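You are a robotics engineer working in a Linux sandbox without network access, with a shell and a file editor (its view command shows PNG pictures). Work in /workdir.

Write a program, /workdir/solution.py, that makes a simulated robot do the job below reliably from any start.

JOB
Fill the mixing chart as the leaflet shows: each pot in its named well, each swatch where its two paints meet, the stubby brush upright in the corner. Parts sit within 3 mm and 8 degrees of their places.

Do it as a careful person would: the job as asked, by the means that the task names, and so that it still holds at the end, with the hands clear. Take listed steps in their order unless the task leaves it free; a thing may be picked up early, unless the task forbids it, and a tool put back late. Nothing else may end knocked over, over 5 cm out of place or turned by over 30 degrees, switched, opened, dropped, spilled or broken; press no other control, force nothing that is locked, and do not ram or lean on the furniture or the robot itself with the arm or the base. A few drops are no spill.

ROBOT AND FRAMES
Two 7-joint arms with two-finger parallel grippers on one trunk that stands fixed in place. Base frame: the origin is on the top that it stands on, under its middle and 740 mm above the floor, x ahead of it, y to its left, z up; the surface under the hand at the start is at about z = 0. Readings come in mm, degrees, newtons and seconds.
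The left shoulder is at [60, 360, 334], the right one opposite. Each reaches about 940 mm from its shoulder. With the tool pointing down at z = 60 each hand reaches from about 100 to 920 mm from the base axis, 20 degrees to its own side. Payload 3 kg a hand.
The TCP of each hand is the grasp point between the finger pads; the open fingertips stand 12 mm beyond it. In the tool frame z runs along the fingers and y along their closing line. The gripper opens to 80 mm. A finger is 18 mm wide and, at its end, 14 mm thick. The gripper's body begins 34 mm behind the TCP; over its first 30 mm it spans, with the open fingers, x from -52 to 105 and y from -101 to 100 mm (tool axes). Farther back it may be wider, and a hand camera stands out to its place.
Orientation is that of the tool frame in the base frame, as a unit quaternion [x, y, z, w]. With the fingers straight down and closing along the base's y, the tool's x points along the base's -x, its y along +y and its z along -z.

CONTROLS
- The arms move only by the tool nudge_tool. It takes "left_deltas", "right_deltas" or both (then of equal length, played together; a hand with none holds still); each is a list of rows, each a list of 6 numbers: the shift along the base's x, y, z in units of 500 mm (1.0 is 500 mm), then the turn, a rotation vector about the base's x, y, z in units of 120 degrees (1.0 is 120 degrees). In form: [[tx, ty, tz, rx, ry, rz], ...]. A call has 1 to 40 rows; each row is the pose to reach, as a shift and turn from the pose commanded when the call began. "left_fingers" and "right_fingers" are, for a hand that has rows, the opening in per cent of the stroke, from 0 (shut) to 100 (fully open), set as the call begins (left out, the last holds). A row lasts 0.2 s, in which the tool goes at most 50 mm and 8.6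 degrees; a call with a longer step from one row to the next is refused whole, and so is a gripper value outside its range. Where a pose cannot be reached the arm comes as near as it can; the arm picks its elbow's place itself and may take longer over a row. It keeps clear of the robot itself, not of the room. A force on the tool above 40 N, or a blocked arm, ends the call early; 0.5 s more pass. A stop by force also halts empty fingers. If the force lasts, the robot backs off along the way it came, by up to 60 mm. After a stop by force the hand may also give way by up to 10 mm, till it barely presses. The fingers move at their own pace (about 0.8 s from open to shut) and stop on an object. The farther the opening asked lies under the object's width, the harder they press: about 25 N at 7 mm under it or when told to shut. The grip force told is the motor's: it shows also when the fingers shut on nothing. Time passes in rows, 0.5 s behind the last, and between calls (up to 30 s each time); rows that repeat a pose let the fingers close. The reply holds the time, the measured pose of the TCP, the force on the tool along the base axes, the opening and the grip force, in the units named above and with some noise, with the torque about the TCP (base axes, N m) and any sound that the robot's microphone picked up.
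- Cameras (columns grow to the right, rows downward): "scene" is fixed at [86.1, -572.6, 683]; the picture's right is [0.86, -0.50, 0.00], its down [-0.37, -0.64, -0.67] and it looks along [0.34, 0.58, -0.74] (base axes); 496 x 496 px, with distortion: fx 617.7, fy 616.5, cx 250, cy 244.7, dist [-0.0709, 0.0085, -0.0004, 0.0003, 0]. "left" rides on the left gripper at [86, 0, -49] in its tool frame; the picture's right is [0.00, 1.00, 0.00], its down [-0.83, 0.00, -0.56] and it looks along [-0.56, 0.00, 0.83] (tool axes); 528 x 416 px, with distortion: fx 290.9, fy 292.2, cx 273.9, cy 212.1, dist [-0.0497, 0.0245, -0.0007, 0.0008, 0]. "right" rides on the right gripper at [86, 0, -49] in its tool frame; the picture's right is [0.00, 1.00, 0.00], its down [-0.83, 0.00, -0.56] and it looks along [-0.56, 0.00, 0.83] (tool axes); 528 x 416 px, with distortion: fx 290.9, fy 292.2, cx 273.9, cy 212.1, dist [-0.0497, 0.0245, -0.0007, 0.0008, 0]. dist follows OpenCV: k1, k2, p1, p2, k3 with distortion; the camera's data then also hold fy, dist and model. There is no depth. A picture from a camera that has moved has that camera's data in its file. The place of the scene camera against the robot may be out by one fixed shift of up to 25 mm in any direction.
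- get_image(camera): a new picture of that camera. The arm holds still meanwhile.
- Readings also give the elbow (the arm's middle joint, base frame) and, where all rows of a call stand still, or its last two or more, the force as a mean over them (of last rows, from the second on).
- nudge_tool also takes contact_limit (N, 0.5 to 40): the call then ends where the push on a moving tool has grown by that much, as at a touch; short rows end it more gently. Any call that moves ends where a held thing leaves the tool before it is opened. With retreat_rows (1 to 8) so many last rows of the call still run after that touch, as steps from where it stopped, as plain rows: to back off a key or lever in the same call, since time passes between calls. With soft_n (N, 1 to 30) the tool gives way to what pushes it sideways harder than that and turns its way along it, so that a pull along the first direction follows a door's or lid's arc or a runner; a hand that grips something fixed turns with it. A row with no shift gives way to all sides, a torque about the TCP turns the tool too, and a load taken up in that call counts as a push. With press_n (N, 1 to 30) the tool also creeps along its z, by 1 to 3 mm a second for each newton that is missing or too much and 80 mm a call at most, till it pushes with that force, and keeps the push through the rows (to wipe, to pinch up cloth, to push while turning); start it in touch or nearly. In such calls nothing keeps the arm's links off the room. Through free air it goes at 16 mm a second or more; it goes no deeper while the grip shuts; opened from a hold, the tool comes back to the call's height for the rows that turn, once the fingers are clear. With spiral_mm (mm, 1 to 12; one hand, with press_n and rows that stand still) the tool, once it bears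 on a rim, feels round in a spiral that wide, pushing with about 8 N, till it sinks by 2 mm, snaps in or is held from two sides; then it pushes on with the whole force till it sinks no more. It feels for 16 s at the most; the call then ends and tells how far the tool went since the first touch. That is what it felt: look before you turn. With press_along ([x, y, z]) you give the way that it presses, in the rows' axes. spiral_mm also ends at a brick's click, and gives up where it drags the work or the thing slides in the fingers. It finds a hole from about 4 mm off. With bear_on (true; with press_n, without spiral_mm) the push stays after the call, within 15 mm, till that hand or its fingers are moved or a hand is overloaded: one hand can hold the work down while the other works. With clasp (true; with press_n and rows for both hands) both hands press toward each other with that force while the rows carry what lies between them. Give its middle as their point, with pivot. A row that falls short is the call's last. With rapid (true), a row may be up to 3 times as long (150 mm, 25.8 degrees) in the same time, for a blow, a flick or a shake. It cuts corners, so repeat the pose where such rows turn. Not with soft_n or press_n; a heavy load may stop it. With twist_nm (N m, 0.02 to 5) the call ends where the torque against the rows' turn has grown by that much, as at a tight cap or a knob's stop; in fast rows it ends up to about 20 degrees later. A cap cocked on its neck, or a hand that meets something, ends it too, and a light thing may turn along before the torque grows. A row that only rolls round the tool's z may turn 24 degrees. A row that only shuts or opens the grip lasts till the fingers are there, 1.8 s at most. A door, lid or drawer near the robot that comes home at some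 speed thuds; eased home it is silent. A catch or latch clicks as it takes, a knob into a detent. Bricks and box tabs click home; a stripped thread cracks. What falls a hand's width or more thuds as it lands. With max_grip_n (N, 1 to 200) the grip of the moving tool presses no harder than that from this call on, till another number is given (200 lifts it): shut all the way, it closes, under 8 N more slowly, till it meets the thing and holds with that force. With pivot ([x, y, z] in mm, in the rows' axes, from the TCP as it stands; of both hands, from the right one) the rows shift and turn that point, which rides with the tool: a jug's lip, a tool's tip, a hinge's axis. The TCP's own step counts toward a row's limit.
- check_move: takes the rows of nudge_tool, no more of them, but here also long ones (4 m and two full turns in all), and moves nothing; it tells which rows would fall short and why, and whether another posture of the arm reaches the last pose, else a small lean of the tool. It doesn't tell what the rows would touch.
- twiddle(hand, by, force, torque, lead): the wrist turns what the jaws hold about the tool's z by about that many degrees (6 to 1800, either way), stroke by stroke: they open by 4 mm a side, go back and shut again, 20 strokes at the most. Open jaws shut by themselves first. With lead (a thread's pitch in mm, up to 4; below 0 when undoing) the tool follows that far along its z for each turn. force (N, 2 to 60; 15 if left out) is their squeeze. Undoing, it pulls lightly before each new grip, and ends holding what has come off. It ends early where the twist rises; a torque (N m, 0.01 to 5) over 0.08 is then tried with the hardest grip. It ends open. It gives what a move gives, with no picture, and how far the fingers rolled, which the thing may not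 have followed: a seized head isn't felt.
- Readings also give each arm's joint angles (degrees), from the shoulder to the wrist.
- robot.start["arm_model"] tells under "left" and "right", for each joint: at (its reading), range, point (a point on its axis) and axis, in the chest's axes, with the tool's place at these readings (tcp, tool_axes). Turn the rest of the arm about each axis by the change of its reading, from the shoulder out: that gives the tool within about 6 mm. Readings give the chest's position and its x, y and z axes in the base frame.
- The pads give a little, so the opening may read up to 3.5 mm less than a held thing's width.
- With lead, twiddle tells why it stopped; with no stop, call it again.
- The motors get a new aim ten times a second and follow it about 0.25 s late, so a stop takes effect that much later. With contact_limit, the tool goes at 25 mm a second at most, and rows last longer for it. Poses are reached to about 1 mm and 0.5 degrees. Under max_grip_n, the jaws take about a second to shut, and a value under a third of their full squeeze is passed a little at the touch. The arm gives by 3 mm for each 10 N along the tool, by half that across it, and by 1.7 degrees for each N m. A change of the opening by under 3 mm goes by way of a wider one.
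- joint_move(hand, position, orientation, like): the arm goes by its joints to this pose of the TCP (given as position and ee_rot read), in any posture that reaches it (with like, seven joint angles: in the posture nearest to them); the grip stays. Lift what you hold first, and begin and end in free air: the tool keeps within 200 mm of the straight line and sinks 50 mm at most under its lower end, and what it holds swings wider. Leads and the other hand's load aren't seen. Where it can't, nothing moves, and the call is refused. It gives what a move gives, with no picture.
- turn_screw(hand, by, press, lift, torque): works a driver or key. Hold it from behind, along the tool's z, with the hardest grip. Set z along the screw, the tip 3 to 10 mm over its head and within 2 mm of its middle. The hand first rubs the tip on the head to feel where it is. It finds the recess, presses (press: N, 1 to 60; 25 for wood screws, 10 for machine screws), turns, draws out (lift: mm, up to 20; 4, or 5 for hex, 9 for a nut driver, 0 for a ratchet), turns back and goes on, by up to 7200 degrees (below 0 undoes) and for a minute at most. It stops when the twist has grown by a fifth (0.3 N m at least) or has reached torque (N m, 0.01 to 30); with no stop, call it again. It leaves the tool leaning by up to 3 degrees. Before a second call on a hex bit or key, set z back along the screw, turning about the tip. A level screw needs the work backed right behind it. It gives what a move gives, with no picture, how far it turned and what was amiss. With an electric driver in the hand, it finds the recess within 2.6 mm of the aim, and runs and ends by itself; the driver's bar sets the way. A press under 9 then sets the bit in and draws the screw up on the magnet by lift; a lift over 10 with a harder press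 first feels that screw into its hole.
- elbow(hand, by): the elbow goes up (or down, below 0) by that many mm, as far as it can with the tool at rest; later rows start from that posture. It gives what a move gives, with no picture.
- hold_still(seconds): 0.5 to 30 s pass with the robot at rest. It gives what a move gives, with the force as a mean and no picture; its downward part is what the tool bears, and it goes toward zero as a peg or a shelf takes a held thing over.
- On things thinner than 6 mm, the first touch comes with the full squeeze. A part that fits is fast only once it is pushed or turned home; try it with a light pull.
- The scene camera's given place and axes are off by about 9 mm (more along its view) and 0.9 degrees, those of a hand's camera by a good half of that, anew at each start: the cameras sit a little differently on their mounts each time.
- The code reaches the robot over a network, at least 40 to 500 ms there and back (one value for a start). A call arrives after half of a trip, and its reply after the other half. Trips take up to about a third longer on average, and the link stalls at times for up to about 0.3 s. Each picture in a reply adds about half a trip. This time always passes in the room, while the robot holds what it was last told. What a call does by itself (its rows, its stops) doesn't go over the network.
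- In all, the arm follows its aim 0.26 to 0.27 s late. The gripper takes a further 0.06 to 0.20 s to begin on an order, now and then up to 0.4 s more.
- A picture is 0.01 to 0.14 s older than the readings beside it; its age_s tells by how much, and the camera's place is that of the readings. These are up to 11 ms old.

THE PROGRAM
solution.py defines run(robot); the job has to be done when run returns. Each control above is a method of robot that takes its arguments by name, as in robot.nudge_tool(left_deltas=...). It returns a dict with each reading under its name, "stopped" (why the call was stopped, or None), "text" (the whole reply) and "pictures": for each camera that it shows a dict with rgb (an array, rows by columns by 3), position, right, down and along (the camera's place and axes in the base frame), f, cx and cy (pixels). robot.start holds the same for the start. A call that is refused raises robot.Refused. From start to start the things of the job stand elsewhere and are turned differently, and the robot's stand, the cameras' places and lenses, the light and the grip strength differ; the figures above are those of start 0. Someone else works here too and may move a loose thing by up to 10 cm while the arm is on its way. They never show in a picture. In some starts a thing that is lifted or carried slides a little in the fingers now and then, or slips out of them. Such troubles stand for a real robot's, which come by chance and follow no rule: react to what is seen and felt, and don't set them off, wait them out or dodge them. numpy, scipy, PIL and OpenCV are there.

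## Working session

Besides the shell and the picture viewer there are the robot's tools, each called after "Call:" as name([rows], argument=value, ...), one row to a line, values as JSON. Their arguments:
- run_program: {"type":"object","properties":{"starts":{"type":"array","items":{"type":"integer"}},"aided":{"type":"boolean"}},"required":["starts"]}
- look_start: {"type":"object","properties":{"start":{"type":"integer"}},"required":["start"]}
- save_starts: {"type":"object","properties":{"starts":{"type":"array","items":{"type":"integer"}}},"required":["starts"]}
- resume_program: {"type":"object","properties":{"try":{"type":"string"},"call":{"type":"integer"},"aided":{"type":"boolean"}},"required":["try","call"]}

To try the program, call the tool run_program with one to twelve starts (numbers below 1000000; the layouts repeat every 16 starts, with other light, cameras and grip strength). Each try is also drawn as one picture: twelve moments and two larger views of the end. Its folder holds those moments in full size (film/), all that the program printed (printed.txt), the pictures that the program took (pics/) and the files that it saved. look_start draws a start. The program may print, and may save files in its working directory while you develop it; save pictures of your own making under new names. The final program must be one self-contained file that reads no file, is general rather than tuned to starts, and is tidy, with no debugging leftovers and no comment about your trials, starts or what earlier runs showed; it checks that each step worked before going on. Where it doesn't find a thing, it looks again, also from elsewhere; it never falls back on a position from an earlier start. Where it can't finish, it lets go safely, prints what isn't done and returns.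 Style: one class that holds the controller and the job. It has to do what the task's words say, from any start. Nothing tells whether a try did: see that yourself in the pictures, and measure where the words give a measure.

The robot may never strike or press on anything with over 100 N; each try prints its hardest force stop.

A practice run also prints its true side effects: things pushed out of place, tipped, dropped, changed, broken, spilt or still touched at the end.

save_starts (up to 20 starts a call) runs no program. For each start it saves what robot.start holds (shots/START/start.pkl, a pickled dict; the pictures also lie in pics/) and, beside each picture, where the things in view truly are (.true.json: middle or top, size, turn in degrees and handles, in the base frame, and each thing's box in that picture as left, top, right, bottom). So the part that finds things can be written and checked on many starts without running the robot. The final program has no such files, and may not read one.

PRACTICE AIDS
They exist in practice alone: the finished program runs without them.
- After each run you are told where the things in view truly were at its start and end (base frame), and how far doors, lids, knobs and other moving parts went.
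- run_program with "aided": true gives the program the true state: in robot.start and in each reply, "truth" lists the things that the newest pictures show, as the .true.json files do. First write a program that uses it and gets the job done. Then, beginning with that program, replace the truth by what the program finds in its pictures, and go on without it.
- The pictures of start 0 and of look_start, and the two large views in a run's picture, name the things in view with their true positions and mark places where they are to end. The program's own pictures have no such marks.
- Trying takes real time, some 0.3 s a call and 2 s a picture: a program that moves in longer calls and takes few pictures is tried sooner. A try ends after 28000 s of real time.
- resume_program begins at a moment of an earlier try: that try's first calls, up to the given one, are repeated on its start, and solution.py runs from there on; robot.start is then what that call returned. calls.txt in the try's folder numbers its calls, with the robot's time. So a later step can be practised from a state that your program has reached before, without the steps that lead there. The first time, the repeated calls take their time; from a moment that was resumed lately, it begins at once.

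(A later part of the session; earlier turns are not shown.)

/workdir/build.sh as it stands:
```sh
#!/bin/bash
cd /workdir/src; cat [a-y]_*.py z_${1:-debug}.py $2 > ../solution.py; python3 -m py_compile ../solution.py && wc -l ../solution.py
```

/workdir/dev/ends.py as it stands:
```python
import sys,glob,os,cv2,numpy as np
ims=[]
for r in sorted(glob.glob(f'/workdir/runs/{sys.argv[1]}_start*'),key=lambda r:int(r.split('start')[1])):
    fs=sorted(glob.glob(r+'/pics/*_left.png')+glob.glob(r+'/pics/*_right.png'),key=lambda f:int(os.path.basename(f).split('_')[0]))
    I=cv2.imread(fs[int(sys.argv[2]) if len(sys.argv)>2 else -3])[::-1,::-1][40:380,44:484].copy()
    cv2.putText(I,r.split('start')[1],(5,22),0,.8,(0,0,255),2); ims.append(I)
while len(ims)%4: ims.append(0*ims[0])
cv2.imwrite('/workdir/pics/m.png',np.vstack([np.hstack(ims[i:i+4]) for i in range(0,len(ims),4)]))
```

```bash
cd /workdir && grep -E 'PLAN|SCAN|SEEK|STAGED|REFUSED|TROUBLE|GAUGE|TRACK|INSERT|ROOM|STOP|fingers 0 ' runs/031_start7/log.txt | cut -c1-190 | sed 's/  */ /g'
```

```text
 15 28.7 28 ROOM [740. 751.] -427 [540. 165. 8.]
 51 78.0 84 ROOM [743. 767.] -423 [543. 169. 6.]
 78 121.1 139 SCAN (0.1,) {} {'red pot': ([425.0, 553.0, 17.0], 1.0), 'magenta pot': ([393.0, 383.0, 17.0], 1.0), 'white pot': ([484.0, 540.0, 17.0], 1.0), 'green pot': ([378.0, 474.0, 1
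 78 121.1 140 PLAN blue pot [283. 544. 17.] [-0. -0. 1.] ('left', '[282.5 544.1 26. ] y45 t54', 46, 'final', False)
 82 139.8 151 TRACK blue pot loose ok [-0.46 -0.21 -0. -0. 0. 0. ] sup 0.90
 85 144.8 154 fingers 0 29.0 24.0 F [0.0, 0.4, 0.6]
 100 178.8 184 STAGED blue pot
 100 178.8 184 SEEK blue pot
 112 195.5 202 SCAN (0.45,) {} {} missing ['blue pot']
 112 195.5 203 SCAN (0.25,) {'tumbled': True} {} missing ['blue pot']
 122 209.7 219 SCAN (0.45,) {} {} missing ['blue pot']
 122 209.7 221 SCAN (0.25,) {'tumbled': True} {} missing ['blue pot']
 149 243.6 264 SCAN (0.1,) {} {'blue pot': ([323.0, 784.0, 15.0], -0.0)} missing []
 149 243.6 268 PLAN blue pot [323. 784. 15.] [-1. -0. -0.] ('left', '[322.6 774. 20.4] y-89 t57', 45, 'layover', False)
 155 263.8 282 TRACK blue pot loose ok [ 0.85 0.39 0. -0. 0. -0.34] sup 0.65
 158 268.8 285 fingers 0 34.1 24.4 F [-0.3, -0.1, 0.3]
 163 274.8 294 GAUGE blue pot ok [ 0.2 1. -0. 0. -0. -0.1] 0.71
 169 282.4 302 TRACK blue pot loose ok [ 0.28 0.5 0. -0. 0. 0.05] sup 0.69
 169 282.4 308 PLAN blue pot [276. 630. 15.] [-1. 0. -0.] ('left', '[276. 630.5 16.4] y-120 t-15', 46, 'layover', False)
 175 297.1 321 TRACK blue pot loose ok [ 0.17 -1.2 -0. -0. 0. -0.13] sup 0.87
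 178 302.4 325 fingers 0 29.0 24.2 F [-0.2, -0.1, 0.6]
 184 311.7 337 GAUGE blue pot ok [-0.3 0.7 0.3 0.1 0.6 -0.2] 0.88
 190 319.6 345 TRACK blue pot loose LOST [ 6.11 0.3 -0. 0. -0. 0. ] sup 0.29
 190 319.6 345 SEEK blue pot
 201 332.3 359 SCAN (0.45,) {} {'blue pot': ([264.0, 601.0, 17.0], 1.0)} missing []
 201 332.3 362 PLAN blue pot [264. 601. 17.] [ 0. -0. 1.] ('left', '[263.7 600.5 26. ] y45 t15', 46, 'final', False)
 205 341.1 369 TRACK blue pot loose ok [-0.49 -0.25 0. -0. 0. -0. ] sup 0.92
 208 346.3 373 fingers 0 29.2 23.4 F [0.7, 0.0, 0.2]
 212 351.1 380 GAUGE blue pot ok [-0.9 0.5 0. 0.1 0.1 -0. ] 0.80
 214 355.7 385 INSERT blue pot left True 1 [-0.25 -0.18 0.01] [318.3 295.5 39.7] y-15 t15
 218 359.2 390 TRACK blue pot seated ok [ 0.24 0.3 0. 0. -0. 0. ] sup 0.65
 218 359.2 391 PLAN green pot [377. 474. 17.] [-0. -0. 1.] ('left', '[377.3 474.2 26. ] y30 t54', 46, 'final', False)
 222 365.0 396 TRACK green pot loose ok [ 0.13 0.3 -0. -0. 0. 0. ] sup 0.87
 225 370.2 400 fingers 0 29.4 23.7 F [-0.7, -0.1, -0.5]
 238 396.6 427 STAGED green pot
 238 396.6 427 SEEK green pot
 250 412.7 443 SCAN (0.45,) {} {} missing ['green pot']
 250 412.7 445 SCAN (0.25,) {'tumbled': True} {} missing ['green pot']
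 260 429.4 461 SCAN (0.45,) {} {} missing ['green pot']
 260 429.4 463 SCAN (0.25,) {'tumbled': True} {'green pot': ([504.0, 784.0, 15.0], -0.0)} missing []
 260 429.4 466 PLAN green pot [504. 784. 15.] [-1. 0. -0.] ('left', '[504.2 773.5 20.4] y-91 t57', 45, 'layover', False)
 265 442.0 475 TRACK green pot loose ok [0.28 0.34 0. 0. 0. 0.38] sup 0.61
 268 447.4 479 fingers 0 34.0 23.7 F [0.2, 0.0, -0.6]
 273 453.4 487 GAUGE green pot ok [ 0.5 0.3 -0.1 0. -0. -0.2] 0.68
 279 461.5 495 TRACK green pot loose LOST [ 5.85 -0.46 0. -0. 0. -0.42] sup 0.35
 279 461.5 495 SEEK green pot
 289 473.1 506 SCAN (0.45,) {} {} missing ['green pot']
 289 473.1 506 SCAN (0.25,) {'tumbled': True} {'green pot': ([291.0, 631.0, 15.0], -0.0)} missing []
 289 473.1 513 PLAN green pot [291. 631. 15.] [-1. 0. -0.] ('left', '[290.5 631.1 17.5] y-90 t40', 46, 'layover', False)
 294 487.4 522 TRACK green pot loose ok [ 0.22 -0.37 0. -0. 0. 0.2 ] sup 0.63
 297 492.6 527 fingers 0 28.7 24.0 F [-0.4, 0.2, -0.3]
 302 500.6 539 GAUGE green pot SLID [ 0.2 -1.3 -1.2 -0. -1.8 -0. ] 0.63
 305 503.3 544 GAUGE green pot ok [ 2.2 -0.2 -0.1 -0. 0.2 -0.1] 0.56
 311 511.4 553 TRACK green pot loose ok [ 8.26 5.16 -0. 0. 0. 0. ] sup 0.86
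 311 511.4 555 PLAN green pot [257. 607. 17.] [ 0. -0. 1.] ('left', '[257.1 607.3 26. ] y-135 t-15', 46, 'final', False)
 315 517.4 560 TRACK green pot loose ok [ 0.14 -0.42 -0. 0. 0. -0. ] sup 0.86
 318 522.8 564 fingers 0 29.3 24.8 F [-0.2, -0.3, 0.8]
 323 529.4 572 GAUGE green pot ok [ 2. -0.7 -0.1 0.2 0.7 -0. ] 0.66
 325 534.2 576 INSERT green pot left True 1 [0.1 0.19 0.2 ] [420.6 108.7 39.4] y135 t-14
 329 537.7 580 TRACK green pot seated ok [-0.04 0.11 -0. 0. 0. -0. ] sup 0.81
 329 537.7 581 PLAN red pot [425. 553. 17.] [-0. -0. 1.] ('left', '[425. 553.1 26. ] y-105 t54', 46, 'final', False)
 334 547.0 588 TRACK red pot loose ok [ 0.84 0.16 -0. -0. -0. 0. ] sup 0.91
 337 552.3 592 fingers 0 29.0 24.2 F [-0.5, 0.1, 0.5]
 354 586.9 621 STAGED red pot
 354 586.9 621 SEEK red pot
 366 603.4 636 SCAN (0.45,) {} {} missing ['red pot']
 366 603.4 638 SCAN (0.25,) {'tumbled': True} {} missing ['red pot']
 376 618.9 653 SCAN (0.45,) {} {} missing ['red pot']
 376 618.9 655 SCAN (0.25,) {'tumbled': True} {'red pot': ([428.0, 784.0, 15.0], -0.0)} missing []
 376 618.9 660 PLAN red pot [428. 784. 15.] [-1. 0. -0.] ('left', '[427.7 774. 20.4] y-90 t57', 45, 'layover', False)
 381 633.4 668 TRACK red pot loose ok [ 0.72 0.26 0. 0. -0. 0.17] sup 0.58
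 384 638.4 672 fingers 0 34.3 23.8 F [0.0, 1.0, -0.2]
 389 644.4 680 GAUGE red pot ok [-0. -0.3 -0.1 0. -0. -0.7] 0.69
 395 652.2 687 TRACK red pot loose ok [-0.11 -0.21 0. 0. -0. 0.43] sup 0.64
 395 652.2 699 PLAN red pot [337. 630. 15.] [-1. 0.01 -0. ] ('left', '[336.7 630.4 16.4] y60 t-15', 46, 'layover', False)
 400 670.0 709 TRACK red pot loose ok [ 0.27 0.01 0. -0. 0. -0.79] sup 0.84
 403 675.2 713 fingers 0 28.9 23.8 F [-1.5, -0.2, 0.9]
 408 681.6 723 GAUGE red pot ok [-0.6 0.7 -0.1 -0. 0.6 0.1] 0.89
 414 689.7 731 TRACK red pot loose LOST [ 5.27 0.42 0. 0. -0. 0. ] sup 0.17
 414 689.7 731 SEEK red pot
 425 702.7 744 SCAN (0.45,) {} {'red pot': ([324.0, 600.0, 17.0], 1.0)} missing []
 425 702.7 752 PLAN red pot [324. 600. 17.] [ 0. -0. 1.] ('left', '[324. 599.9 26. ] y-135 t-28', 46, 'final', False)
 429 716.5 761 TRACK red pot loose ok [ 0.26 -0.06 -0. -0. 0. -0. ] sup 0.89
 432 721.9 766 fingers 0 28.9 24.1 F [0.1, -0.2, 0.2]
 437 727.5 775 GAUGE red pot ok [ 1.9 -1. -0.1 -0.1 0.5 0. ] 0.68
 441 734.3 784 INSERT red pot left True 2 [1.17 0.23 0.3 ] [268.3 295.4 40.6] y165 t-28
 445 737.7 788 TRACK red pot seated ok [ 0.06 0.19 -0. 0. 0. 0. ] sup 0.75
 445 737.7 788 TROUBLE end of scenario 
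```

```bash
cd /workdir && sed -n '/def layover/,/def destination/p' src/f_job.py && ./build.sh final && awk 'length>120' solution.py; python3 -m pyflakes solution.py 2>/dev/null; tail -5 solution.py; rm -rf dev/src_v10; cp -r src dev/src_v10; cp solution.py dev/final_v10.py; md5sum solution.py
```

```text
    def layover(self, hand, load, start, limit):
        """Where to set a part down for a new grasp: turned toward upright if it can be, else flat, else as it is."""
        kind, loose = PARTS[load.name][0], pose(-self.frames[load.name][:3, 3]) @ self.frames[load.name]
        line = (loose @ inv(load.grip))[:3, 1]
        level = moved(loose, np.r_[0, 0, 0, unit(np.cross(UP, line)) * np.degrees(np.arcsin(line[2]))])
        frame = self.settled(kind, level)
        line, options = (frame @ inv(load.grip))[:3, 1], [(550, raised(loose, 10 - self.lowest(kind, loose)))]
        for turn, lean in product((0, 90, -90), (0, 22, -22)) if load.sure else [(0, 0)]:
            rest, turned = (moved(frame, np.r_[0, 0, 0, line * angle]) for angle in (turn, turn + lean))
            if not lean or (kind != "brush" and lean * turn <= 0):
                options.append((150 * (2 - rest[2, 2]) + abs(lean), raised(turned, -self.lowest(kind, turned))))
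        spots, yaws = self.free_spots(hand, load.name), np.arange(-120, 240, 30)
        for cost, turned in sorted((option for option in options if option[0] < limit), key=lambda option: option[0]):
            frames = np.concatenate([pose(spot, yaws) @ turned for spot in spots])
            unturned = (turned[2, 2] < 0.7) * (yaws < 60)
            costs = cost + np.add.outer(12 * np.arange(len(spots)), 40 * unturned).ravel()
            choice = self.choose(hand, load, frames, costs, start)
            if choice:
                return choice
        return None

    def destination(self, hand, load, start, aside, limit=np.inf):
1385 ../solution.py
            self.finish()


def run(robot):
    MixingChart(robot).run()
2ed7734ff4e35e255337f2cfb3cd6789  solution.py
```

Call:
run_program(starts=[215,216,217,218,219,220,221,222,223,224,225,226])

```text
start 215: the program ran to its end; ended at 1036 s after 615 calls; force stops 0; side effects: none; picture: runs/032_start215/film.png
truly, at the start (base frame, mm): yellow sample pot middle [502.0, 225.0, 17.0], turned 48.0 degrees; magenta sample pot middle [393.0, 384.0, 17.0], turned -68.0 degrees; green sample pot middle [377.0, 475.0, 17.0], turned 4.0 degrees; black sample pot middle [286.0, 434.0, 17.0], turned 96.0 degrees; white sample pot middle [483.0, 541.0, 17.0], turned 3.0 degrees; blue sample pot middle [282.0, 545.0, 17.0], turned -67.0 degrees; red sample pot middle [425.0, 554.0, 17.0], turned 156.0 degrees; cream swatch middle [431.0, -194.0, 10.0], turned -52.0 degrees; pale pink swatch middle [159.0, 238.0, 10.0], turned 131.0 degrees; mint swatch middle [223.0, -43.0, 10.0], turned -103.0 degrees; grey swatch middle [308.0, -105.0, 10.0], turned -112.0 degrees; leaf green swatch middle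 [617.0, -167.0, 10.0], turned 72.0 degrees; violet swatch middle [150.0, 67.0, 10.0], turned -106.0 degrees; teal swatch middle [504.0, -92.0, 10.0], turned -177.0 degrees; navy swatch middle [105.0, -144.0, 10.0], turned -179.0 degrees; orange swatch middle [311.0, -275.0, 10.0], turned -7.0 degrees
truly, at the end (base frame, mm): yellow sample pot middle [421.0, 232.0, 31.0], turned 48.0 degrees; magenta sample pot middle [421.0, 170.0, 31.0], turned -98.0 degrees; green sample pot middle [422.0, 108.0, 31.0], turned -56.0 degrees; black sample pot middle [421.0, 46.0, 31.0], turned 36.0 degrees; white sample pot middle [369.0, 294.0, 31.0], turned -26.0 degrees; blue sample pot middle [318.0, 295.0, 31.0], turned -126.0 degrees; red sample pot middle [269.0, 295.0, 31.0], turned 95.0 degrees; cream swatch middle [368.0, 232.0, 24.0], turned -90.0 degrees; pale pink swatch middle [369.0, 170.0, 24.0], turned 90.0 degrees; mint swatch middle [369.0, 108.0, 24.0], turned -90.0 degrees; grey swatch middle [369.0, 46.0, 24.0], turned -90.0 degrees; leaf green swatch middle [319.0, 232.0, 24.0], turned 90.0 degrees; violet swatch middle [318.0, 170.0, 24.0], turned -90.0 degrees; teal swatch middle [319.0, 107.0, 24.0], turned -90.0 degrees; navy swatch middle [319.0, 46.0, 24.0], turned 89.0 degrees; orange swatch middle [269.0, 231.0, 24.0], turned -90.0 degrees
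Trouble: the cream swatch slipped out of the fingers.
Trouble: the crimson swatch slipped out of the fingers.
The chart is complete.

start 216: the program ran to its end; ended at 881 s after 557 calls; force stops 0; side effects: none; picture: runs/032_start216/film.png
truly, at the start (base frame, mm): yellow sample pot middle [178.0, 182.0, 17.0], turned -34.0 degrees; magenta sample pot middle [453.0, 267.0, 17.0], turned 77.0 degrees; green sample pot middle [428.0, 437.0, 17.0], turned 35.0 degrees; black sample pot middle [273.0, 350.0, 17.0], turned 110.0 degrees; white sample pot middle [549.0, 271.0, 17.0], turned -107.0 degrees; blue sample pot middle [263.0, 416.0, 17.0], turned 3.0 degrees; red sample pot middle [340.0, 283.0, 17.0], turned 101.0 degrees; cream swatch middle [125.0, -239.0, 10.0], turned 88.0 degrees; pale pink swatch middle [171.0, 4.0, 10.0], turned 44.0 degrees; mint swatch middle [470.0, -430.0, 10.0], turned 76.0 degrees; grey swatch middle [586.0, -261.0, 10.0], turned -39.0 degrees; leaf green swatch middle [401.0, -370.0, 10.0], turned -83.0 degrees; violet swatch middle [264.0, -185.0, 10.0], turned 8.0 degrees; teal swatch middle [516.0, -222.0, 10.0], turned 9.0 degrees; navy swatch middle [259.0, -508.0, 10.0], turned -77.0 degrees; orange swatch middle [160.0, -163.0, 10.0], turned -92.0 degrees
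truly, at the end (base frame, mm): yellow sample pot middle [421.0, 82.0, 31.0], turned -64.0 degrees; magenta sample pot middle [421.0, 20.0, 31.0], turned 47.0 degrees; green sample pot middle [421.0, -42.0, 31.0], turned -25.0 degrees; black sample pot middle [421.0, -105.0, 31.0], turned 65.0 degrees; white sample pot middle [370.0, 145.0, 31.0], turned -135.0 degrees; blue sample pot middle [320.0, 145.0, 31.0], turned -88.0 degrees; red sample pot middle [270.0, 145.0, 31.0], turned 101.0 degrees; cream swatch middle [369.0, 82.0, 24.0], turned 90.0 degrees; pale pink swatch middle [369.0, 19.0, 24.0], turned 90.0 degrees; mint swatch middle [369.0, -42.0, 24.0], turned 90.0 degrees; grey swatch middle [369.0, -105.0, 24.0], turned 90.0 degrees; leaf green swatch middle [319.0, 82.0, 24.0], turned -90.0 degrees; violet swatch middle [319.0, 20.0, 24.0], turned 90.0 degrees; teal swatch middle [319.0, -42.0, 24.0], turned 90.0 degrees; navy swatch middle [319.0, -104.0, 24.0], turned 90.0 degrees; orange swatch middle [269.0, 82.0, 24.0], turned -90.0 degrees
The chart is complete.

start 217: the program ran to its end; ended at 1260 s after 707 calls; force stops 0; side effects: none; picture: runs/032_start217/film.png
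truly, at the start (base frame, mm): yellow sample pot middle [111.0, 239.0, 17.0], turned 110.0 degrees; magenta sample pot middle [184.0, 324.0, 17.0], turned -120.0 degrees; green sample pot middle [516.0, 225.0, 17.0], turned -18.0 degrees; black sample pot middle [318.0, 561.0, 17.0], turned -66.0 degrees; white sample pot middle [439.0, 413.0, 17.0], turned -174.0 degrees; blue sample pot middle [289.0, 425.0, 17.0], turned 116.0 degrees; cream swatch middle [204.0, -196.0, 10.0], turned 123.0 degrees; pale pink swatch middle [363.0, -48.0, 10.0], turned -132.0 degrees; mint swatch middle [503.0, -77.0, 10.0], turned -63.0 degrees; grey swatch middle [235.0, -301.0, 10.0], turned 77.0 degrees; leaf green swatch middle [300.0, -241.0, 10.0], turned -29.0 degrees; violet swatch middle [448.0, -331.0, 10.0], turned -176.0 degrees; teal swatch middle [393.0, -233.0, 10.0], turned -81.0 degrees; navy swatch middle [527.0, -187.0, 10.0], turned -109.0 degrees; orange swatch middle [462.0, -216.0, 10.0], turned -160.0 degrees; crimson swatch middle [310.0, -114.0, 10.0], turned 105.0 degrees
truly, at the end (base frame, mm): yellow sample pot middle [421.0, 232.0, 31.0], turned 140.0 degrees; magenta sample pot middle [422.0, 170.0, 31.0], turned -120.0 degrees; green sample pot middle [422.0, 107.0, 31.0], turned 3.0 degrees; black sample pot middle [421.0, 45.0, 31.0], turned -141.0 degrees; white sample pot middle [369.0, 294.0, 31.0], turned -143.0 degrees; blue sample pot middle [319.0, 295.0, 31.0], turned 87.0 degrees; red sample pot middle [268.0, 294.0, 31.0], turned -31.0 degrees; cream swatch middle [369.0, 232.0, 24.0], turned 90.0 degrees; pale pink swatch middle [369.0, 170.0, 24.0], turned -90.0 degrees; mint swatch middle [369.0, 108.0, 24.0], turned -90.0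 degrees; grey swatch middle [369.0, 46.0, 24.0], turned -90.0 degrees; leaf green swatch middle [319.0, 232.0, 24.0], turned -90.0 degrees; violet swatch middle [319.0, 170.0, 24.0], turned -90.0 degrees; teal swatch middle [319.0, 108.0, 24.0], turned -90.0 degrees; navy swatch middle [319.0, 46.0, 24.0], turned -90.0 degrees; orange swatch middle [269.0, 232.0, 24.0], turned -90.0 degrees
Trouble: the fingers got no hold of the magenta pot.
Trouble: the fingers got no hold of the magenta pot.
Trouble: the magenta pot slipped out of the fingers.
Trouble: the magenta pot slipped out of the fingers.
Trouble: the green pot slipped out of the fingers.
The chart is complete.

start 218: the program ran to its end; ended at 912 s after 529 calls; force stops 0; side effects: none; picture: runs/032_start218/film.png
truly, at the start (base frame, mm): yellow sample pot middle [275.0, 535.0, 17.0], turned 74.0 degrees; magenta sample pot middle [488.0, 647.0, 17.0], turned -65.0 degrees; green sample pot middle [466.0, 499.0, 17.0], turned -92.0 degrees; black sample pot middle [128.0, 462.0, 17.0], turned -101.0 degrees; white sample pot middle [238.0, 604.0, 17.0], turned -19.0 degrees; blue sample pot middle [403.0, 442.0, 17.0], turned 166.0 degrees; red sample pot middle [363.0, 387.0, 17.0], turned 40.0 degrees; cream swatch middle [182.0, 3.0, 10.0], turned -165.0 degrees; pale pink swatch middle [102.0, -54.0, 10.0], turned -14.0 degrees; mint swatch middle [369.0, -206.0, 10.0], turned -153.0 degrees; grey swatch middle [512.0, -192.0, 10.0], turned -106.0 degrees; leaf green swatch middle [498.0, -93.0, 10.0], turned 117.0 degrees; violet swatch middle [265.0, -70.0, 10.0], turned 121.0 degrees; teal swatch middle [352.0, -52.0, 10.0], turned 177.0 degrees; navy swatch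 middle [41.0, -149.0, 10.0], turned -49.0 degrees; orange swatch middle [360.0, -289.0, 10.0], turned 171.0 degrees
truly, at the end (base frame, mm): yellow sample pot middle [420.0, 231.0, 31.0], turned 14.0 degrees; magenta sample pot middle [420.0, 170.0, 31.0], turned -125.0 degrees; green sample pot middle [421.0, 108.0, 31.0], turned -152.0 degrees; black sample pot middle [420.0, 46.0, 31.0], turned -146.0 degrees; white sample pot middle [369.0, 295.0, 31.0], turned -78.0 degrees; blue sample pot middle [319.0, 295.0, 31.0], turned 135.0 degrees; red sample pot middle [268.0, 295.0, 31.0], turned 11.0 degrees; cream swatch middle [369.0, 231.0, 24.0], turned 90.0 degrees; pale pink swatch middle [369.0, 169.0, 24.0], turned -90.0 degrees; mint swatch middle [369.0, 108.0, 24.0], turned -90.0 degrees; grey swatch middle [368.0, 45.0, 24.0], turned -90.0 degrees; leaf green swatch middle [319.0, 231.0, 24.0], turned 90.0 degrees; violet swatch middle [319.0, 169.0, 24.0], turned 90.0 degrees; teal swatch middle [319.0, 107.0, 24.0], turned -90.0 degrees; navy swatch middle [319.0, 46.0, 24.0], turned 90.0 degrees; orange swatch middle [269.0, 232.0, 24.0], turned -90.0 degrees
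Trouble: no clear way for the arm.
Trouble: no clear way for the arm.
Trouble: the left arm refuses the way.
Trouble: no clear way for the arm.
The chart is complete.

start 219: the program ran to its end; ended at 920 s after 563 calls; force stops 0; side effects: none; picture: runs/032_start219/film.png
truly, at the start (base frame, mm): yellow sample pot middle [395.0, 444.0, 17.0], turned 179.0 degrees; magenta sample pot middle [259.0, 486.0, 17.0], turned -126.0 degrees; green sample pot middle [503.0, 115.0, 17.0], turned -18.0 degrees; black sample pot middle [175.0, 434.0, 17.0], turned -88.0 degrees; white sample pot middle [432.0, 517.0, 17.0], turned -104.0 degrees; blue sample pot middle [423.0, 659.0, 17.0], turned -139.0 degrees; red sample pot middle [553.0, 446.0, 17.0], turned 21.0 degrees; cream swatch middle [379.0, -25.0, 10.0], turned 172.0 degrees; pale pink swatch middle [287.0, -67.0, 10.0], turned 165.0 degrees; mint swatch middle [471.0, -92.0, 10.0], turned -7.0 degrees; grey swatch middle [169.0, 172.0, 10.0], turned -59.0 degrees; leaf green swatch middle [505.0, -304.0, 10.0], turned 114.0 degrees; violet swatch middle [404.0, -111.0, 10.0], turned 68.0 degrees; teal swatch middle [192.0, -146.0, 10.0], turned -100.0 degrees; navy swatch middle [288.0, -153.0, 10.0], turned 17.0 degrees; crimson swatch middle [141.0, -140.0, 10.0], turned -78.0 degrees
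truly, at the end (base frame, mm): yellow sample pot middle [421.0, 232.0, 31.0], turned 155.0 degrees; magenta sample pot middle [420.0, 170.0, 31.0], turned 174.0 degrees; green sample pot middle [421.0, 109.0, 31.0], turned -17.0 degrees; black sample pot middle [421.0, 46.0, 31.0], turned -103.0 degrees; white sample pot middle [368.0, 296.0, 31.0], turned -131.0 degrees; blue sample pot middle [319.0, 295.0, 31.0], turned -154.0 degrees; red sample pot middle [268.0, 295.0, 31.0], turned -71.0 degrees; cream swatch middle [369.0, 232.0, 24.0], turned -90.0 degrees; pale pink swatch middle [369.0, 170.0, 24.0], turned 90.0 degrees; mint swatch middle [369.0, 108.0, 24.0], turned 90.0 degrees; grey swatch middle [369.0, 45.0, 24.0], turned -90.0 degrees; leaf green swatch middle [319.0, 232.0, 24.0], turned 90.0 degrees; violet swatch middle [319.0, 170.0, 24.0], turned 90.0 degrees; teal swatch middle [319.0, 108.0, 24.0], turned -90.0 degrees; navy swatch middle [319.0, 46.0, 24.0], turned 90.0 degrees; orange swatch middle [269.0, 232.0, 24.0], turned 90.0 degrees
Trouble: not where it was: yellow pot.
Trouble: the white pot slipped out of the fingers.
Trouble: the red pot slipped out of the fingers.
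The chart is complete.

start 220: the program ran to its end; ended at 840 s after 540 calls; force stops 0; side effects: none; picture: runs/032_start220/film.png
truly, at the start (base frame, mm): yellow sample pot middle [93.0, 185.0, 17.0], turned 49.0 degrees; magenta sample pot middle [658.0, 288.0, 17.0], turned 54.0 degrees; green sample pot middle [504.0, 419.0, 17.0], turned -124.0 degrees; black sample pot middle [463.0, 311.0, 17.0], turned 159.0 degrees; white sample pot middle [388.0, 278.0, 17.0], turned 68.0 degrees; blue sample pot middle [308.0, 270.0, 17.0], turned -29.0 degrees; red sample pot middle [175.0, 149.0, 17.0], turned -64.0 degrees; cream swatch middle [103.0, -16.0, 10.0], turned 50.0 degrees; pale pink swatch middle [267.0, -176.0, 10.0], turned -164.0 degrees; mint swatch middle [141.0, -73.0, 10.0], turned -176.0 degrees; grey swatch middle [348.0, -238.0, 10.0], turned 155.0 degrees; leaf green swatch middle [338.0, -171.0, 10.0], turned 16.0 degrees; violet swatch middle [189.0, 37.0, 10.0], turned 144.0 degrees; teal swatch middle [432.0, -138.0, 10.0], turned -139.0 degrees; navy swatch middle [405.0, -337.0, 10.0], turned 82.0 degrees; orange swatch middle [220.0, -258.0, 10.0], turned -23.0 degrees
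truly, at the end (base frame, mm): yellow sample pot middle [420.0, 132.0, 31.0], turned 79.0 degrees; magenta sample pot middle [421.0, 70.0, 31.0], turned -66.0 degrees; green sample pot middle [421.0, 7.0, 31.0], turned -168.0 degrees; black sample pot middle [421.0, -54.0, 31.0], turned 114.0 degrees; white sample pot middle [369.0, 195.0, 31.0], turned 68.0 degrees; blue sample pot middle [320.0, 195.0, 31.0], turned -30.0 degrees; red sample pot middle [269.0, 196.0, 31.0], turned -79.0 degrees; cream swatch middle [369.0, 132.0, 24.0], turned 90.0 degrees; pale pink swatch middle [369.0, 70.0, 24.0], turned -90.0 degrees; mint swatch middle [369.0, 8.0, 24.0], turned -90.0 degrees; grey swatch middle [369.0, -54.0, 24.0], turned 90.0 degrees; leaf green swatch middle [319.0, 132.0, 24.0], turned 90.0 degrees; violet swatch middle [319.0, 70.0, 24.0], turned 90.0 degrees; teal swatch middle [319.0, 8.0, 24.0], turned -90.0 degrees; navy swatch middle [319.0, -54.0, 24.0], turned 90.0 degrees; orange swatch middle [269.0, 132.0, 24.0], turned 90.0 degrees
Trouble: the right arm refuses the way.
Trouble: the right arm refuses the way.
Trouble: no clear way for the arm.
The chart is complete.

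start 221: the program ran to its end; ended at 782 s after 493 calls; force stops 0; side effects: none; picture: runs/032_start221/film.png
truly, at the start (base frame, mm): yellow sample pot middle [256.0, 349.0, 17.0], turned -169.0 degrees; magenta sample pot middle [405.0, 267.0, 17.0], turned 124.0 degrees; green sample pot middle [243.0, 193.0, 17.0], turned -175.0 degrees; blue sample pot middle [487.0, 200.0, 17.0], turned 75.0 degrees; red sample pot middle [329.0, 243.0, 17.0], turned -36.0 degrees; cream swatch middle [408.0, -309.0, 10.0], turned -49.0 degrees; pale pink swatch middle [396.0, -442.0, 10.0], turned 177.0 degrees; mint swatch middle [463.0, -312.0, 10.0], turned -78.0 degrees; grey swatch middle [225.0, -292.0, 10.0], turned -118.0 degrees; leaf green swatch middle [322.0, -260.0, 10.0], turned -29.0 degrees; violet swatch middle [370.0, -378.0, 10.0], turned 107.0 degrees; teal swatch middle [420.0, -237.0, 10.0], turned -130.0 degrees; navy swatch middle [512.0, -517.0, 10.0], turned 151.0 degrees; orange swatch middle [304.0, -433.0, 10.0], turned -166.0 degrees; crimson swatch middle [366.0, -533.0, 10.0], turned 116.0 degrees; brown swatch middle [133.0, -512.0, 10.0], turned 107.0 degrees
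truly, at the end (base frame, mm): yellow sample pot middle [421.0, 32.0, 31.0], turned -124.0 degrees; magenta sample pot middle [421.0, -30.0, 31.0], turned 94.0 degrees; green sample pot middle [421.0, -92.0, 31.0], turned 155.0 degrees; black sample pot middle [421.0, -154.0, 31.0], turned -151.0 degrees; white sample pot middle [369.0, 95.0, 31.0], turned -8.0 degrees; blue sample pot middle [320.0, 95.0, 31.0], turned 75.0 degrees; red sample pot middle [269.0, 96.0, 31.0], turned -36.0 degrees; cream swatch middle [369.0, 32.0, 24.0], turned -90.0 degrees; pale pink swatch middle [369.0, -30.0, 24.0], turned -90.0 degrees; mint swatch middle [369.0, -92.0, 24.0], turned -90.0 degrees; grey swatch middle [370.0, -154.0, 24.0], turned 90.0 degrees; leaf green swatch middle [319.0, 32.0, 24.0], turned -90.0 degrees; violet swatch middle [319.0, -30.0, 24.0], turned 90.0 degrees; teal swatch middle [319.0, -92.0, 24.0], turned -90.0 degrees; navy swatch middle [319.0, -154.0, 24.0], turned -90.0 degrees; orange swatch middle [269.0, 32.0, 24.0], turned -90.0 degrees
Trouble: no clear way for the arm.
The chart is complete.

start 222: the program ran to its end; ended at 1028 s after 566 calls; force stops 0; side effects: none; picture: runs/032_start222/film.png
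truly, at the start (base frame, mm): yellow sample pot middle [274.0, 487.0, 17.0], turned -109.0 degrees; magenta sample pot middle [428.0, 400.0, 17.0], turned 47.0 degrees; green sample pot middle [211.0, 401.0, 17.0], turned -31.0 degrees; black sample pot middle [388.0, 511.0, 17.0], turned 54.0 degrees; white sample pot middle [458.0, 508.0, 17.0], turned -62.0 degrees; blue sample pot middle [313.0, 433.0, 17.0], turned 3.0 degrees; red sample pot middle [258.0, 544.0, 17.0], turned 67.0 degrees; cream swatch middle [257.0, -109.0, 10.0], turned 33.0 degrees; pale pink swatch middle [414.0, -110.0, 10.0], turned 159.0 degrees; mint swatch middle [323.0, -135.0, 10.0], turned -14.0 degrees; grey swatch middle [304.0, -57.0, 10.0], turned -6.0 degrees; leaf green swatch middle [428.0, -185.0, 10.0], turned 39.0 degrees; violet swatch middle [391.0, -260.0, 10.0], turned 137.0 degrees; teal swatch middle [482.0, -30.0, 10.0], turned 78.0 degrees; navy swatch middle [606.0, -130.0, 10.0], turned 95.0 degrees; orange swatch middle [159.0, -19.0, 10.0], turned 78.0 degrees
truly, at the end (base frame, mm): yellow sample pot middle [421.0, 231.0, 31.0], turned 176.0 degrees; magenta sample pot middle [421.0, 169.0, 31.0], turned 18.0 degrees; green sample pot middle [422.0, 108.0, 31.0], turned -60.0 degrees; black sample pot middle [422.0, 45.0, 31.0], turned -6.0 degrees; white sample pot middle [369.0, 295.0, 31.0], turned -93.0 degrees; blue sample pot middle [319.0, 295.0, 31.0], turned -27.0 degrees; red sample pot middle [268.0, 295.0, 31.0], turned -4.0 degrees; cream swatch middle [369.0, 232.0, 24.0], turned 90.0 degrees; pale pink swatch middle [369.0, 170.0, 24.0], turned -90.0 degrees; mint swatch middle [369.0, 107.0, 24.0], turned 90.0 degrees; grey swatch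 middle [369.0, 46.0, 24.0], turned -90.0 degrees; leaf green swatch middle [319.0, 231.0, 24.0], turned 90.0 degrees; violet swatch middle [319.0, 169.0, 24.0], turned -90.0 degrees; teal swatch middle [319.0, 107.0, 24.0], turned 90.0 degrees; navy swatch middle [319.0, 46.0, 24.0], turned 90.0 degrees; orange swatch middle [269.0, 232.0, 24.0], turned 90.0 degrees
Trouble: not where it was: red pot.
The chart is complete.

start 223: the program ran to its end; ended at 1027 s after 574 calls; force stops 0; side effects: none; picture: runs/032_start223/film.png
truly, at the start (base frame, mm): yellow sample pot middle [115.0, 176.0, 17.0], turned -84.0 degrees; magenta sample pot middle [459.0, 504.0, 17.0], turned 77.0 degrees; green sample pot middle [283.0, 471.0, 17.0], turned -175.0 degrees; black sample pot middle [565.0, 411.0, 17.0], turned -98.0 degrees; white sample pot middle [478.0, 390.0, 17.0], turned -141.0 degrees; blue sample pot middle [348.0, 521.0, 17.0], turned 146.0 degrees; red sample pot middle [187.0, 194.0, 17.0], turned -119.0 degrees; cream swatch middle [190.0, -70.0, 10.0], turned -6.0 degrees; pale pink swatch middle [502.0, 111.0, 10.0], turned 96.0 degrees; mint swatch middle [441.0, -380.0, 10.0], turned -105.0 degrees; grey swatch middle [363.0, -116.0, 10.0], turned -141.0 degrees; leaf green swatch middle [334.0, -235.0, 10.0], turned -148.0 degrees; violet swatch middle [268.0, -97.0, 10.0], turned -3.0 degrees; teal swatch middle [512.0, -303.0, 10.0], turned -101.0 degrees; navy swatch middle [420.0, -314.0, 10.0], turned 65.0 degrees; orange swatch middle [579.0, -201.0, 10.0], turned 103.0 degrees
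truly, at the end (base frame, mm): yellow sample pot middle [421.0, 183.0, 31.0], turned -114.0 degrees; magenta sample pot middle [421.0, 121.0, 31.0], turned 16.0 degrees; green sample pot middle [422.0, 59.0, 31.0], turned 123.0 degrees; black sample pot middle [421.0, -3.0, 31.0], turned -142.0 degrees; white sample pot middle [368.0, 245.0, 31.0], turned -170.0 degrees; blue sample pot middle [319.0, 246.0, 31.0], turned 86.0 degrees; red sample pot middle [268.0, 246.0, 31.0], turned -118.0 degrees; cream swatch middle [368.0, 183.0, 24.0], turned 90.0 degrees; pale pink swatch middle [369.0, 121.0, 24.0], turned 90.0 degrees; mint swatch middle [369.0, 59.0, 24.0], turned -90.0 degrees; grey swatch middle [369.0, -3.0, 24.0], turned -90.0 degrees; leaf green swatch middle [318.0, 183.0, 24.0], turned -90.0 degrees; violet swatch middle [319.0, 121.0, 24.0], turned 91.0 degrees; teal swatch middle [319.0, 59.0, 24.0], turned -90.0 degrees; navy swatch middle [319.0, -3.0, 24.0], turned 90.0 degrees; orange swatch middle [269.0, 183.0, 24.0], turned 90.0 degrees
Trouble: the fingers got no hold of the leaf green swatch.
The chart is complete.

start 224: the program ran to its end; ended at 970 s after 549 calls; force stops 0; side effects: none; picture: runs/032_start224/film.png
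truly, at the start (base frame, mm): yellow sample pot middle [359.0, 428.0, 17.0], turned -100.0 degrees; magenta sample pot middle [131.0, 110.0, 17.0], turned -86.0 degrees; green sample pot middle [208.0, 467.0, 17.0], turned -47.0 degrees; black sample pot middle [428.0, 469.0, 17.0], turned -155.0 degrees; white sample pot middle [311.0, 374.0, 17.0], turned -149.0 degrees; blue sample pot middle [435.0, 374.0, 17.0], turned 80.0 degrees; red sample pot middle [368.0, 489.0, 17.0], turned -121.0 degrees; cream swatch middle [185.0, -203.0, 10.0], turned -21.0 degrees; pale pink swatch middle [380.0, -300.0, 10.0], turned 59.0 degrees; mint swatch middle [452.0, -195.0, 10.0], turned -137.0 degrees; grey swatch middle [386.0, -108.0, 10.0], turned -108.0 degrees; leaf green swatch middle [652.0, -74.0, 10.0], turned 120.0 degrees; violet swatch middle [273.0, -138.0, 10.0], turned 173.0 degrees; teal swatch middle [183.0, -58.0, 10.0], turned -142.0 degrees; navy swatch middle [485.0, -132.0, 10.0], turned 10.0 degrees; orange swatch middle [521.0, -224.0, 10.0], turned -164.0 degrees
truly, at the end (base frame, mm): yellow sample pot middle [421.0, 231.0, 31.0], turned -115.0 degrees; magenta sample pot middle [421.0, 169.0, 31.0], turned -131.0 degrees; green sample pot middle [421.0, 107.0, 31.0], turned -123.0 degrees; black sample pot middle [421.0, 46.0, 31.0], turned 146.0 degrees; white sample pot middle [369.0, 294.0, 31.0], turned -145.0 degrees; blue sample pot middle [319.0, 295.0, 31.0], turned 95.0 degrees; red sample pot middle [269.0, 295.0, 31.0], turned -166.0 degrees; cream swatch middle [369.0, 231.0, 24.0], turned 90.0 degrees; pale pink swatch middle [369.0, 170.0, 24.0], turned 90.0 degrees; mint swatch middle [368.0, 108.0, 24.0], turned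 -89.0 degrees; grey swatch middle [369.0, 46.0, 24.0], turned -90.0 degrees; leaf green swatch middle [318.0, 232.0, 24.0], turned 90.0 degrees; violet swatch middle [318.0, 169.0, 24.0], turned -90.0 degrees; teal swatch middle [318.0, 108.0, 24.0], turned -90.0 degrees; navy swatch middle [318.0, 45.0, 24.0], turned 90.0 degrees; orange swatch middle [269.0, 231.0, 24.0], turned -90.0 degrees
Trouble: the fingers got no hold of the green pot.
The chart is complete.

start 225: the program ran to its end; ended at 1096 s after 600 calls; force stops 0; side effects: none; picture: runs/032_start225/film.png
truly, at the start (base frame, mm): yellow sample pot middle [356.0, 554.0, 17.0], turned -5.0 degrees; magenta sample pot middle [355.0, 632.0, 17.0], turned -5.0 degrees; black sample pot middle [393.0, 462.0, 17.0], turned 178.0 degrees; white sample pot middle [298.0, 474.0, 17.0], turned -131.0 degrees; blue sample pot middle [464.0, 467.0, 17.0], turned -79.0 degrees; cream swatch middle [134.0, -92.0, 10.0], turned -41.0 degrees; pale pink swatch middle [397.0, -307.0, 10.0], turned 25.0 degrees; mint swatch middle [172.0, 222.0, 10.0], turned 149.0 degrees; grey swatch middle [82.0, 78.0, 10.0], turned 160.0 degrees; leaf green swatch middle [528.0, -257.0, 10.0], turned 62.0 degrees; violet swatch middle [487.0, -346.0, 10.0], turned 71.0 degrees; teal swatch middle [303.0, -44.0, 10.0], turned -138.0 degrees; navy swatch middle [166.0, 23.0, 10.0], turned 42.0 degrees; orange swatch middle [275.0, -240.0, 10.0], turned -120.0 degrees; crimson swatch middle [478.0, -57.0, 10.0], turned 47.0 degrees; brown swatch middle [477.0, -153.0, 10.0], turned -179.0 degrees
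truly, at the end (base frame, mm): yellow sample pot middle [422.0, 232.0, 31.0], turned -64.0 degrees; magenta sample pot middle [422.0, 170.0, 31.0], turned -80.0 degrees; green sample pot middle [421.0, 108.0, 31.0], turned 19.0 degrees; black sample pot middle [421.0, 46.0, 31.0], turned 118.0 degrees; white sample pot middle [369.0, 295.0, 31.0], turned -176.0 degrees; blue sample pot middle [319.0, 295.0, 31.0], turned -125.0 degrees; red sample pot middle [270.0, 295.0, 31.0], turned 40.0 degrees; cream swatch middle [369.0, 232.0, 24.0], turned 90.0 degrees; pale pink swatch middle [369.0, 170.0, 24.0], turned 90.0 degrees; mint swatch middle [369.0, 108.0, 24.0], turned -90.0 degrees; grey swatch middle [369.0, 46.0, 24.0], turned 90.0 degrees; leaf green swatch middle [319.0, 232.0, 24.0], turned 90.0 degrees; violet swatch middle [319.0, 170.0, 24.0], turned 90.0 degrees; teal swatch middle [319.0, 108.0, 24.0], turned -90.0 degrees; navy swatch middle [319.0, 46.0, 24.0], turned -90.0 degrees; orange swatch middle [269.0, 232.0, 24.0], turned -90.0 degrees
Trouble: the mint swatch slipped out of the fingers.
The chart is complete.

start 226: the program ran to its end; ended at 949 s after 598 calls; force stops 0; side effects: none; picture: runs/032_start226/film.png
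truly, at the start (base frame, mm): yellow sample pot middle [167.0, 170.0, 17.0], turned -55.0 degrees; magenta sample pot middle [402.0, 275.0, 17.0], turned -177.0 degrees; green sample pot middle [234.0, 402.0, 17.0], turned -90.0 degrees; black sample pot middle [301.0, 383.0, 17.0], turned -154.0 degrees; white sample pot middle [146.0, 68.0, 17.0], turned -118.0 degrees; blue sample pot middle [341.0, 275.0, 17.0], turned -106.0 degrees; red sample pot middle [394.0, 431.0, 17.0], turned -146.0 degrees; cream swatch middle [611.0, -152.0, 10.0], turned -104.0 degrees; pale pink swatch middle [144.0, -227.0, 10.0], turned 86.0 degrees; mint swatch middle [332.0, -170.0, 10.0], turned 70.0 degrees; grey swatch middle [147.0, -117.0, 10.0], turned 89.0 degrees; leaf green swatch middle [453.0, -355.0, 10.0], turned 23.0 degrees; violet swatch middle [268.0, -261.0, 10.0], turned 116.0 degrees; teal swatch middle [531.0, -243.0, 10.0], turned 74.0 degrees; navy swatch middle [253.0, -139.0, 10.0], turned 128.0 degrees; orange swatch middle [440.0, -180.0, 10.0], turned 88.0 degrees
truly, at the end (base frame, mm): yellow sample pot middle [421.0, 131.0, 31.0], turned -84.0 degrees; magenta sample pot middle [421.0, 70.0, 31.0], turned 168.0 degrees; green sample pot middle [421.0, 8.0, 31.0], turned -45.0 degrees; black sample pot middle [422.0, -55.0, 31.0], turned 176.0 degrees; white sample pot middle [369.0, 194.0, 31.0], turned -149.0 degrees; blue sample pot middle [319.0, 194.0, 31.0], turned -106.0 degrees; red sample pot middle [269.0, 194.0, 31.0], turned -176.0 degrees; cream swatch middle [370.0, 131.0, 24.0], turned -90.0 degrees; pale pink swatch middle [370.0, 69.0, 24.0], turned 90.0 degrees; mint swatch middle [370.0, 7.0, 24.0], turned 90.0 degrees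; grey swatch middle [370.0, -55.0, 24.0], turned 90.0 degrees; leaf green swatch middle [319.0, 131.0, 24.0], turned 90.0 degrees; violet swatch middle [320.0, 68.0, 24.0], turned 90.0 degrees; teal swatch middle [319.0, 7.0, 24.0], turned 90.0 degrees; navy swatch middle [320.0, -56.0, 24.0], turned 90.0 degrees; orange swatch middle [269.0, 131.0, 24.0], turned 90.0 degrees
The chart is complete.
```

```bash
cd /workdir && cat dev/measure.py; python3 dev/ends.py 032; python3 dev/measure.py 032
```

```text
exec(open('/workdir/dev/vt.py').read())
import os,json
for r in sorted(glob.glob(f'/workdir/runs/{sys.argv[1]}_start*')):
    n=int(r.split('start')[1])
    J=MixingChart(Record(Refused=KeyError,start=pickle.load(open(f'/workdir/shots/{n%16}/start.pkl','rb'))))
    fs=sorted(glob.glob(r+'/pics/*_left.png')+glob.glob(r+'/pics/*_right.png'),key=lambda f:int(os.path.basename(f).split('_')[0]))
    def tcp(f):
        d=json.load(open(f[:-3]+'json')); M=pose(d['position']); M[:3,:3]=np.c_[d['right'],d['down'],d['along']]; return d,M@inv(J.camera)
    def view(f,w):
        d,T=tcp(f); d['rgb']=cv2.imread(f)[:,:,::-1].copy(); h='left' if 'left' in f else 'right'
        J.state.update({h+'_position':T[:3,3],h+'_ee_rot':Rotation.from_matrix(T[:3,:3]).as_quat(),h+'_width':w}); return J.develop(h,d)
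    def align(v):
        for reach in (32,8):
            s=J.spot_board(v,J.board,reach,2,list(bodies.values()),least=0.2); v.frame=J.board@inv(s)@v.frame
        return v
    V=[view(f,80) for f in fs[-3:]]
    e,a=V[0].frame[:3,3],V[0].frame[:3,2]; J.board=pose(e+a*(22-e[2])/a[2],-90)
    bodies={k:J.body_of(k,J.slot(k)) for k in PARTS}
    V=[align(v) for v in V]; out=[]
    for k in list(PARTS)[-4:]:
        f=next(f for f in fs[-4::-1] if norm((tcp(f)[1]-J.slot(k))[:3,3]*(1,1,.15))<25)
        F,s=J.fit(PARTS[k][0],J.slot(k),V+[align(view(f,35))],[b for o,b in bodies.items() if o!=k]+[solid(raised(J.board,-11),BOARD)],(9,9,9,15,15,20))
        L=inv(J.slot(k))@F; ang=np.degrees(np.arccos(min(1,L[2,2]))) if PARTS[k][0] in RINGS else norm(between(pose(),L)[3:])
        out.append((norm(L[:3,3]),ang,s))
    A=np.array(out); print(n,'mm',A[:,0].round(1),'deg',A[:,1].round(1),'sup',A[:,2])
215 mm [0.7 1.2 0.4 0.6] deg [2.8 1.9 0.7 0.3] sup [0.8  0.76 0.76 0.74]
216 mm [0.8 0.7 1.5 0.7] deg [0.9 1.2 1.2 0.3] sup [0.79 0.72 0.77 0.74]
217 mm [1.3 0.9 0.8 0.5] deg [2.8 1.3 0.6 0.3] sup [0.65 0.68 0.66 0.71]
218 mm [1.  0.9 0.9 0.6] deg [3.7 1.6 0.8 0.2] sup [0.67 0.7  0.75 0.71]
219 mm [0.9 0.7 0.9 0.2] deg [1.  1.6 0.5 0.3] sup [0.73 0.7  0.74 0.76]
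220 mm [0.9 0.6 1.9 0.7] deg [1.3 0.8 3.5 0.1] sup [0.66 0.69 0.64 0.73]
221 mm [1.  1.4 0.6 0.2] deg [2.7 1.7 1.9 0.2] sup [0.66 0.62 0.63 0.74]
222 mm [0.9 0.5 1.3 1. ] deg [2.8 0.7 0.9 0.4] sup [0.69 0.76 0.73 0.74]
223 mm [1.  0.4 1.9 1.1] deg [2.6 1.1 6.5 0.3] sup [0.72 0.64 0.42 0.72]
224 mm [1.4 0.7 1.6 0.5] deg [1.4 0.8 1.3 0.3] sup [0.74 0.76 0.72 0.75]
225 mm [0.6 0.8 0.7 0.5] deg [1.  1.2 1.1 0.1] sup [0.76 0.71 0.74 0.76]
226 mm [1.1 1.2 1.  0.7] deg [2.7 1.4 1.4 0.2] sup [0.71 0.69 0.63 0.71]
```

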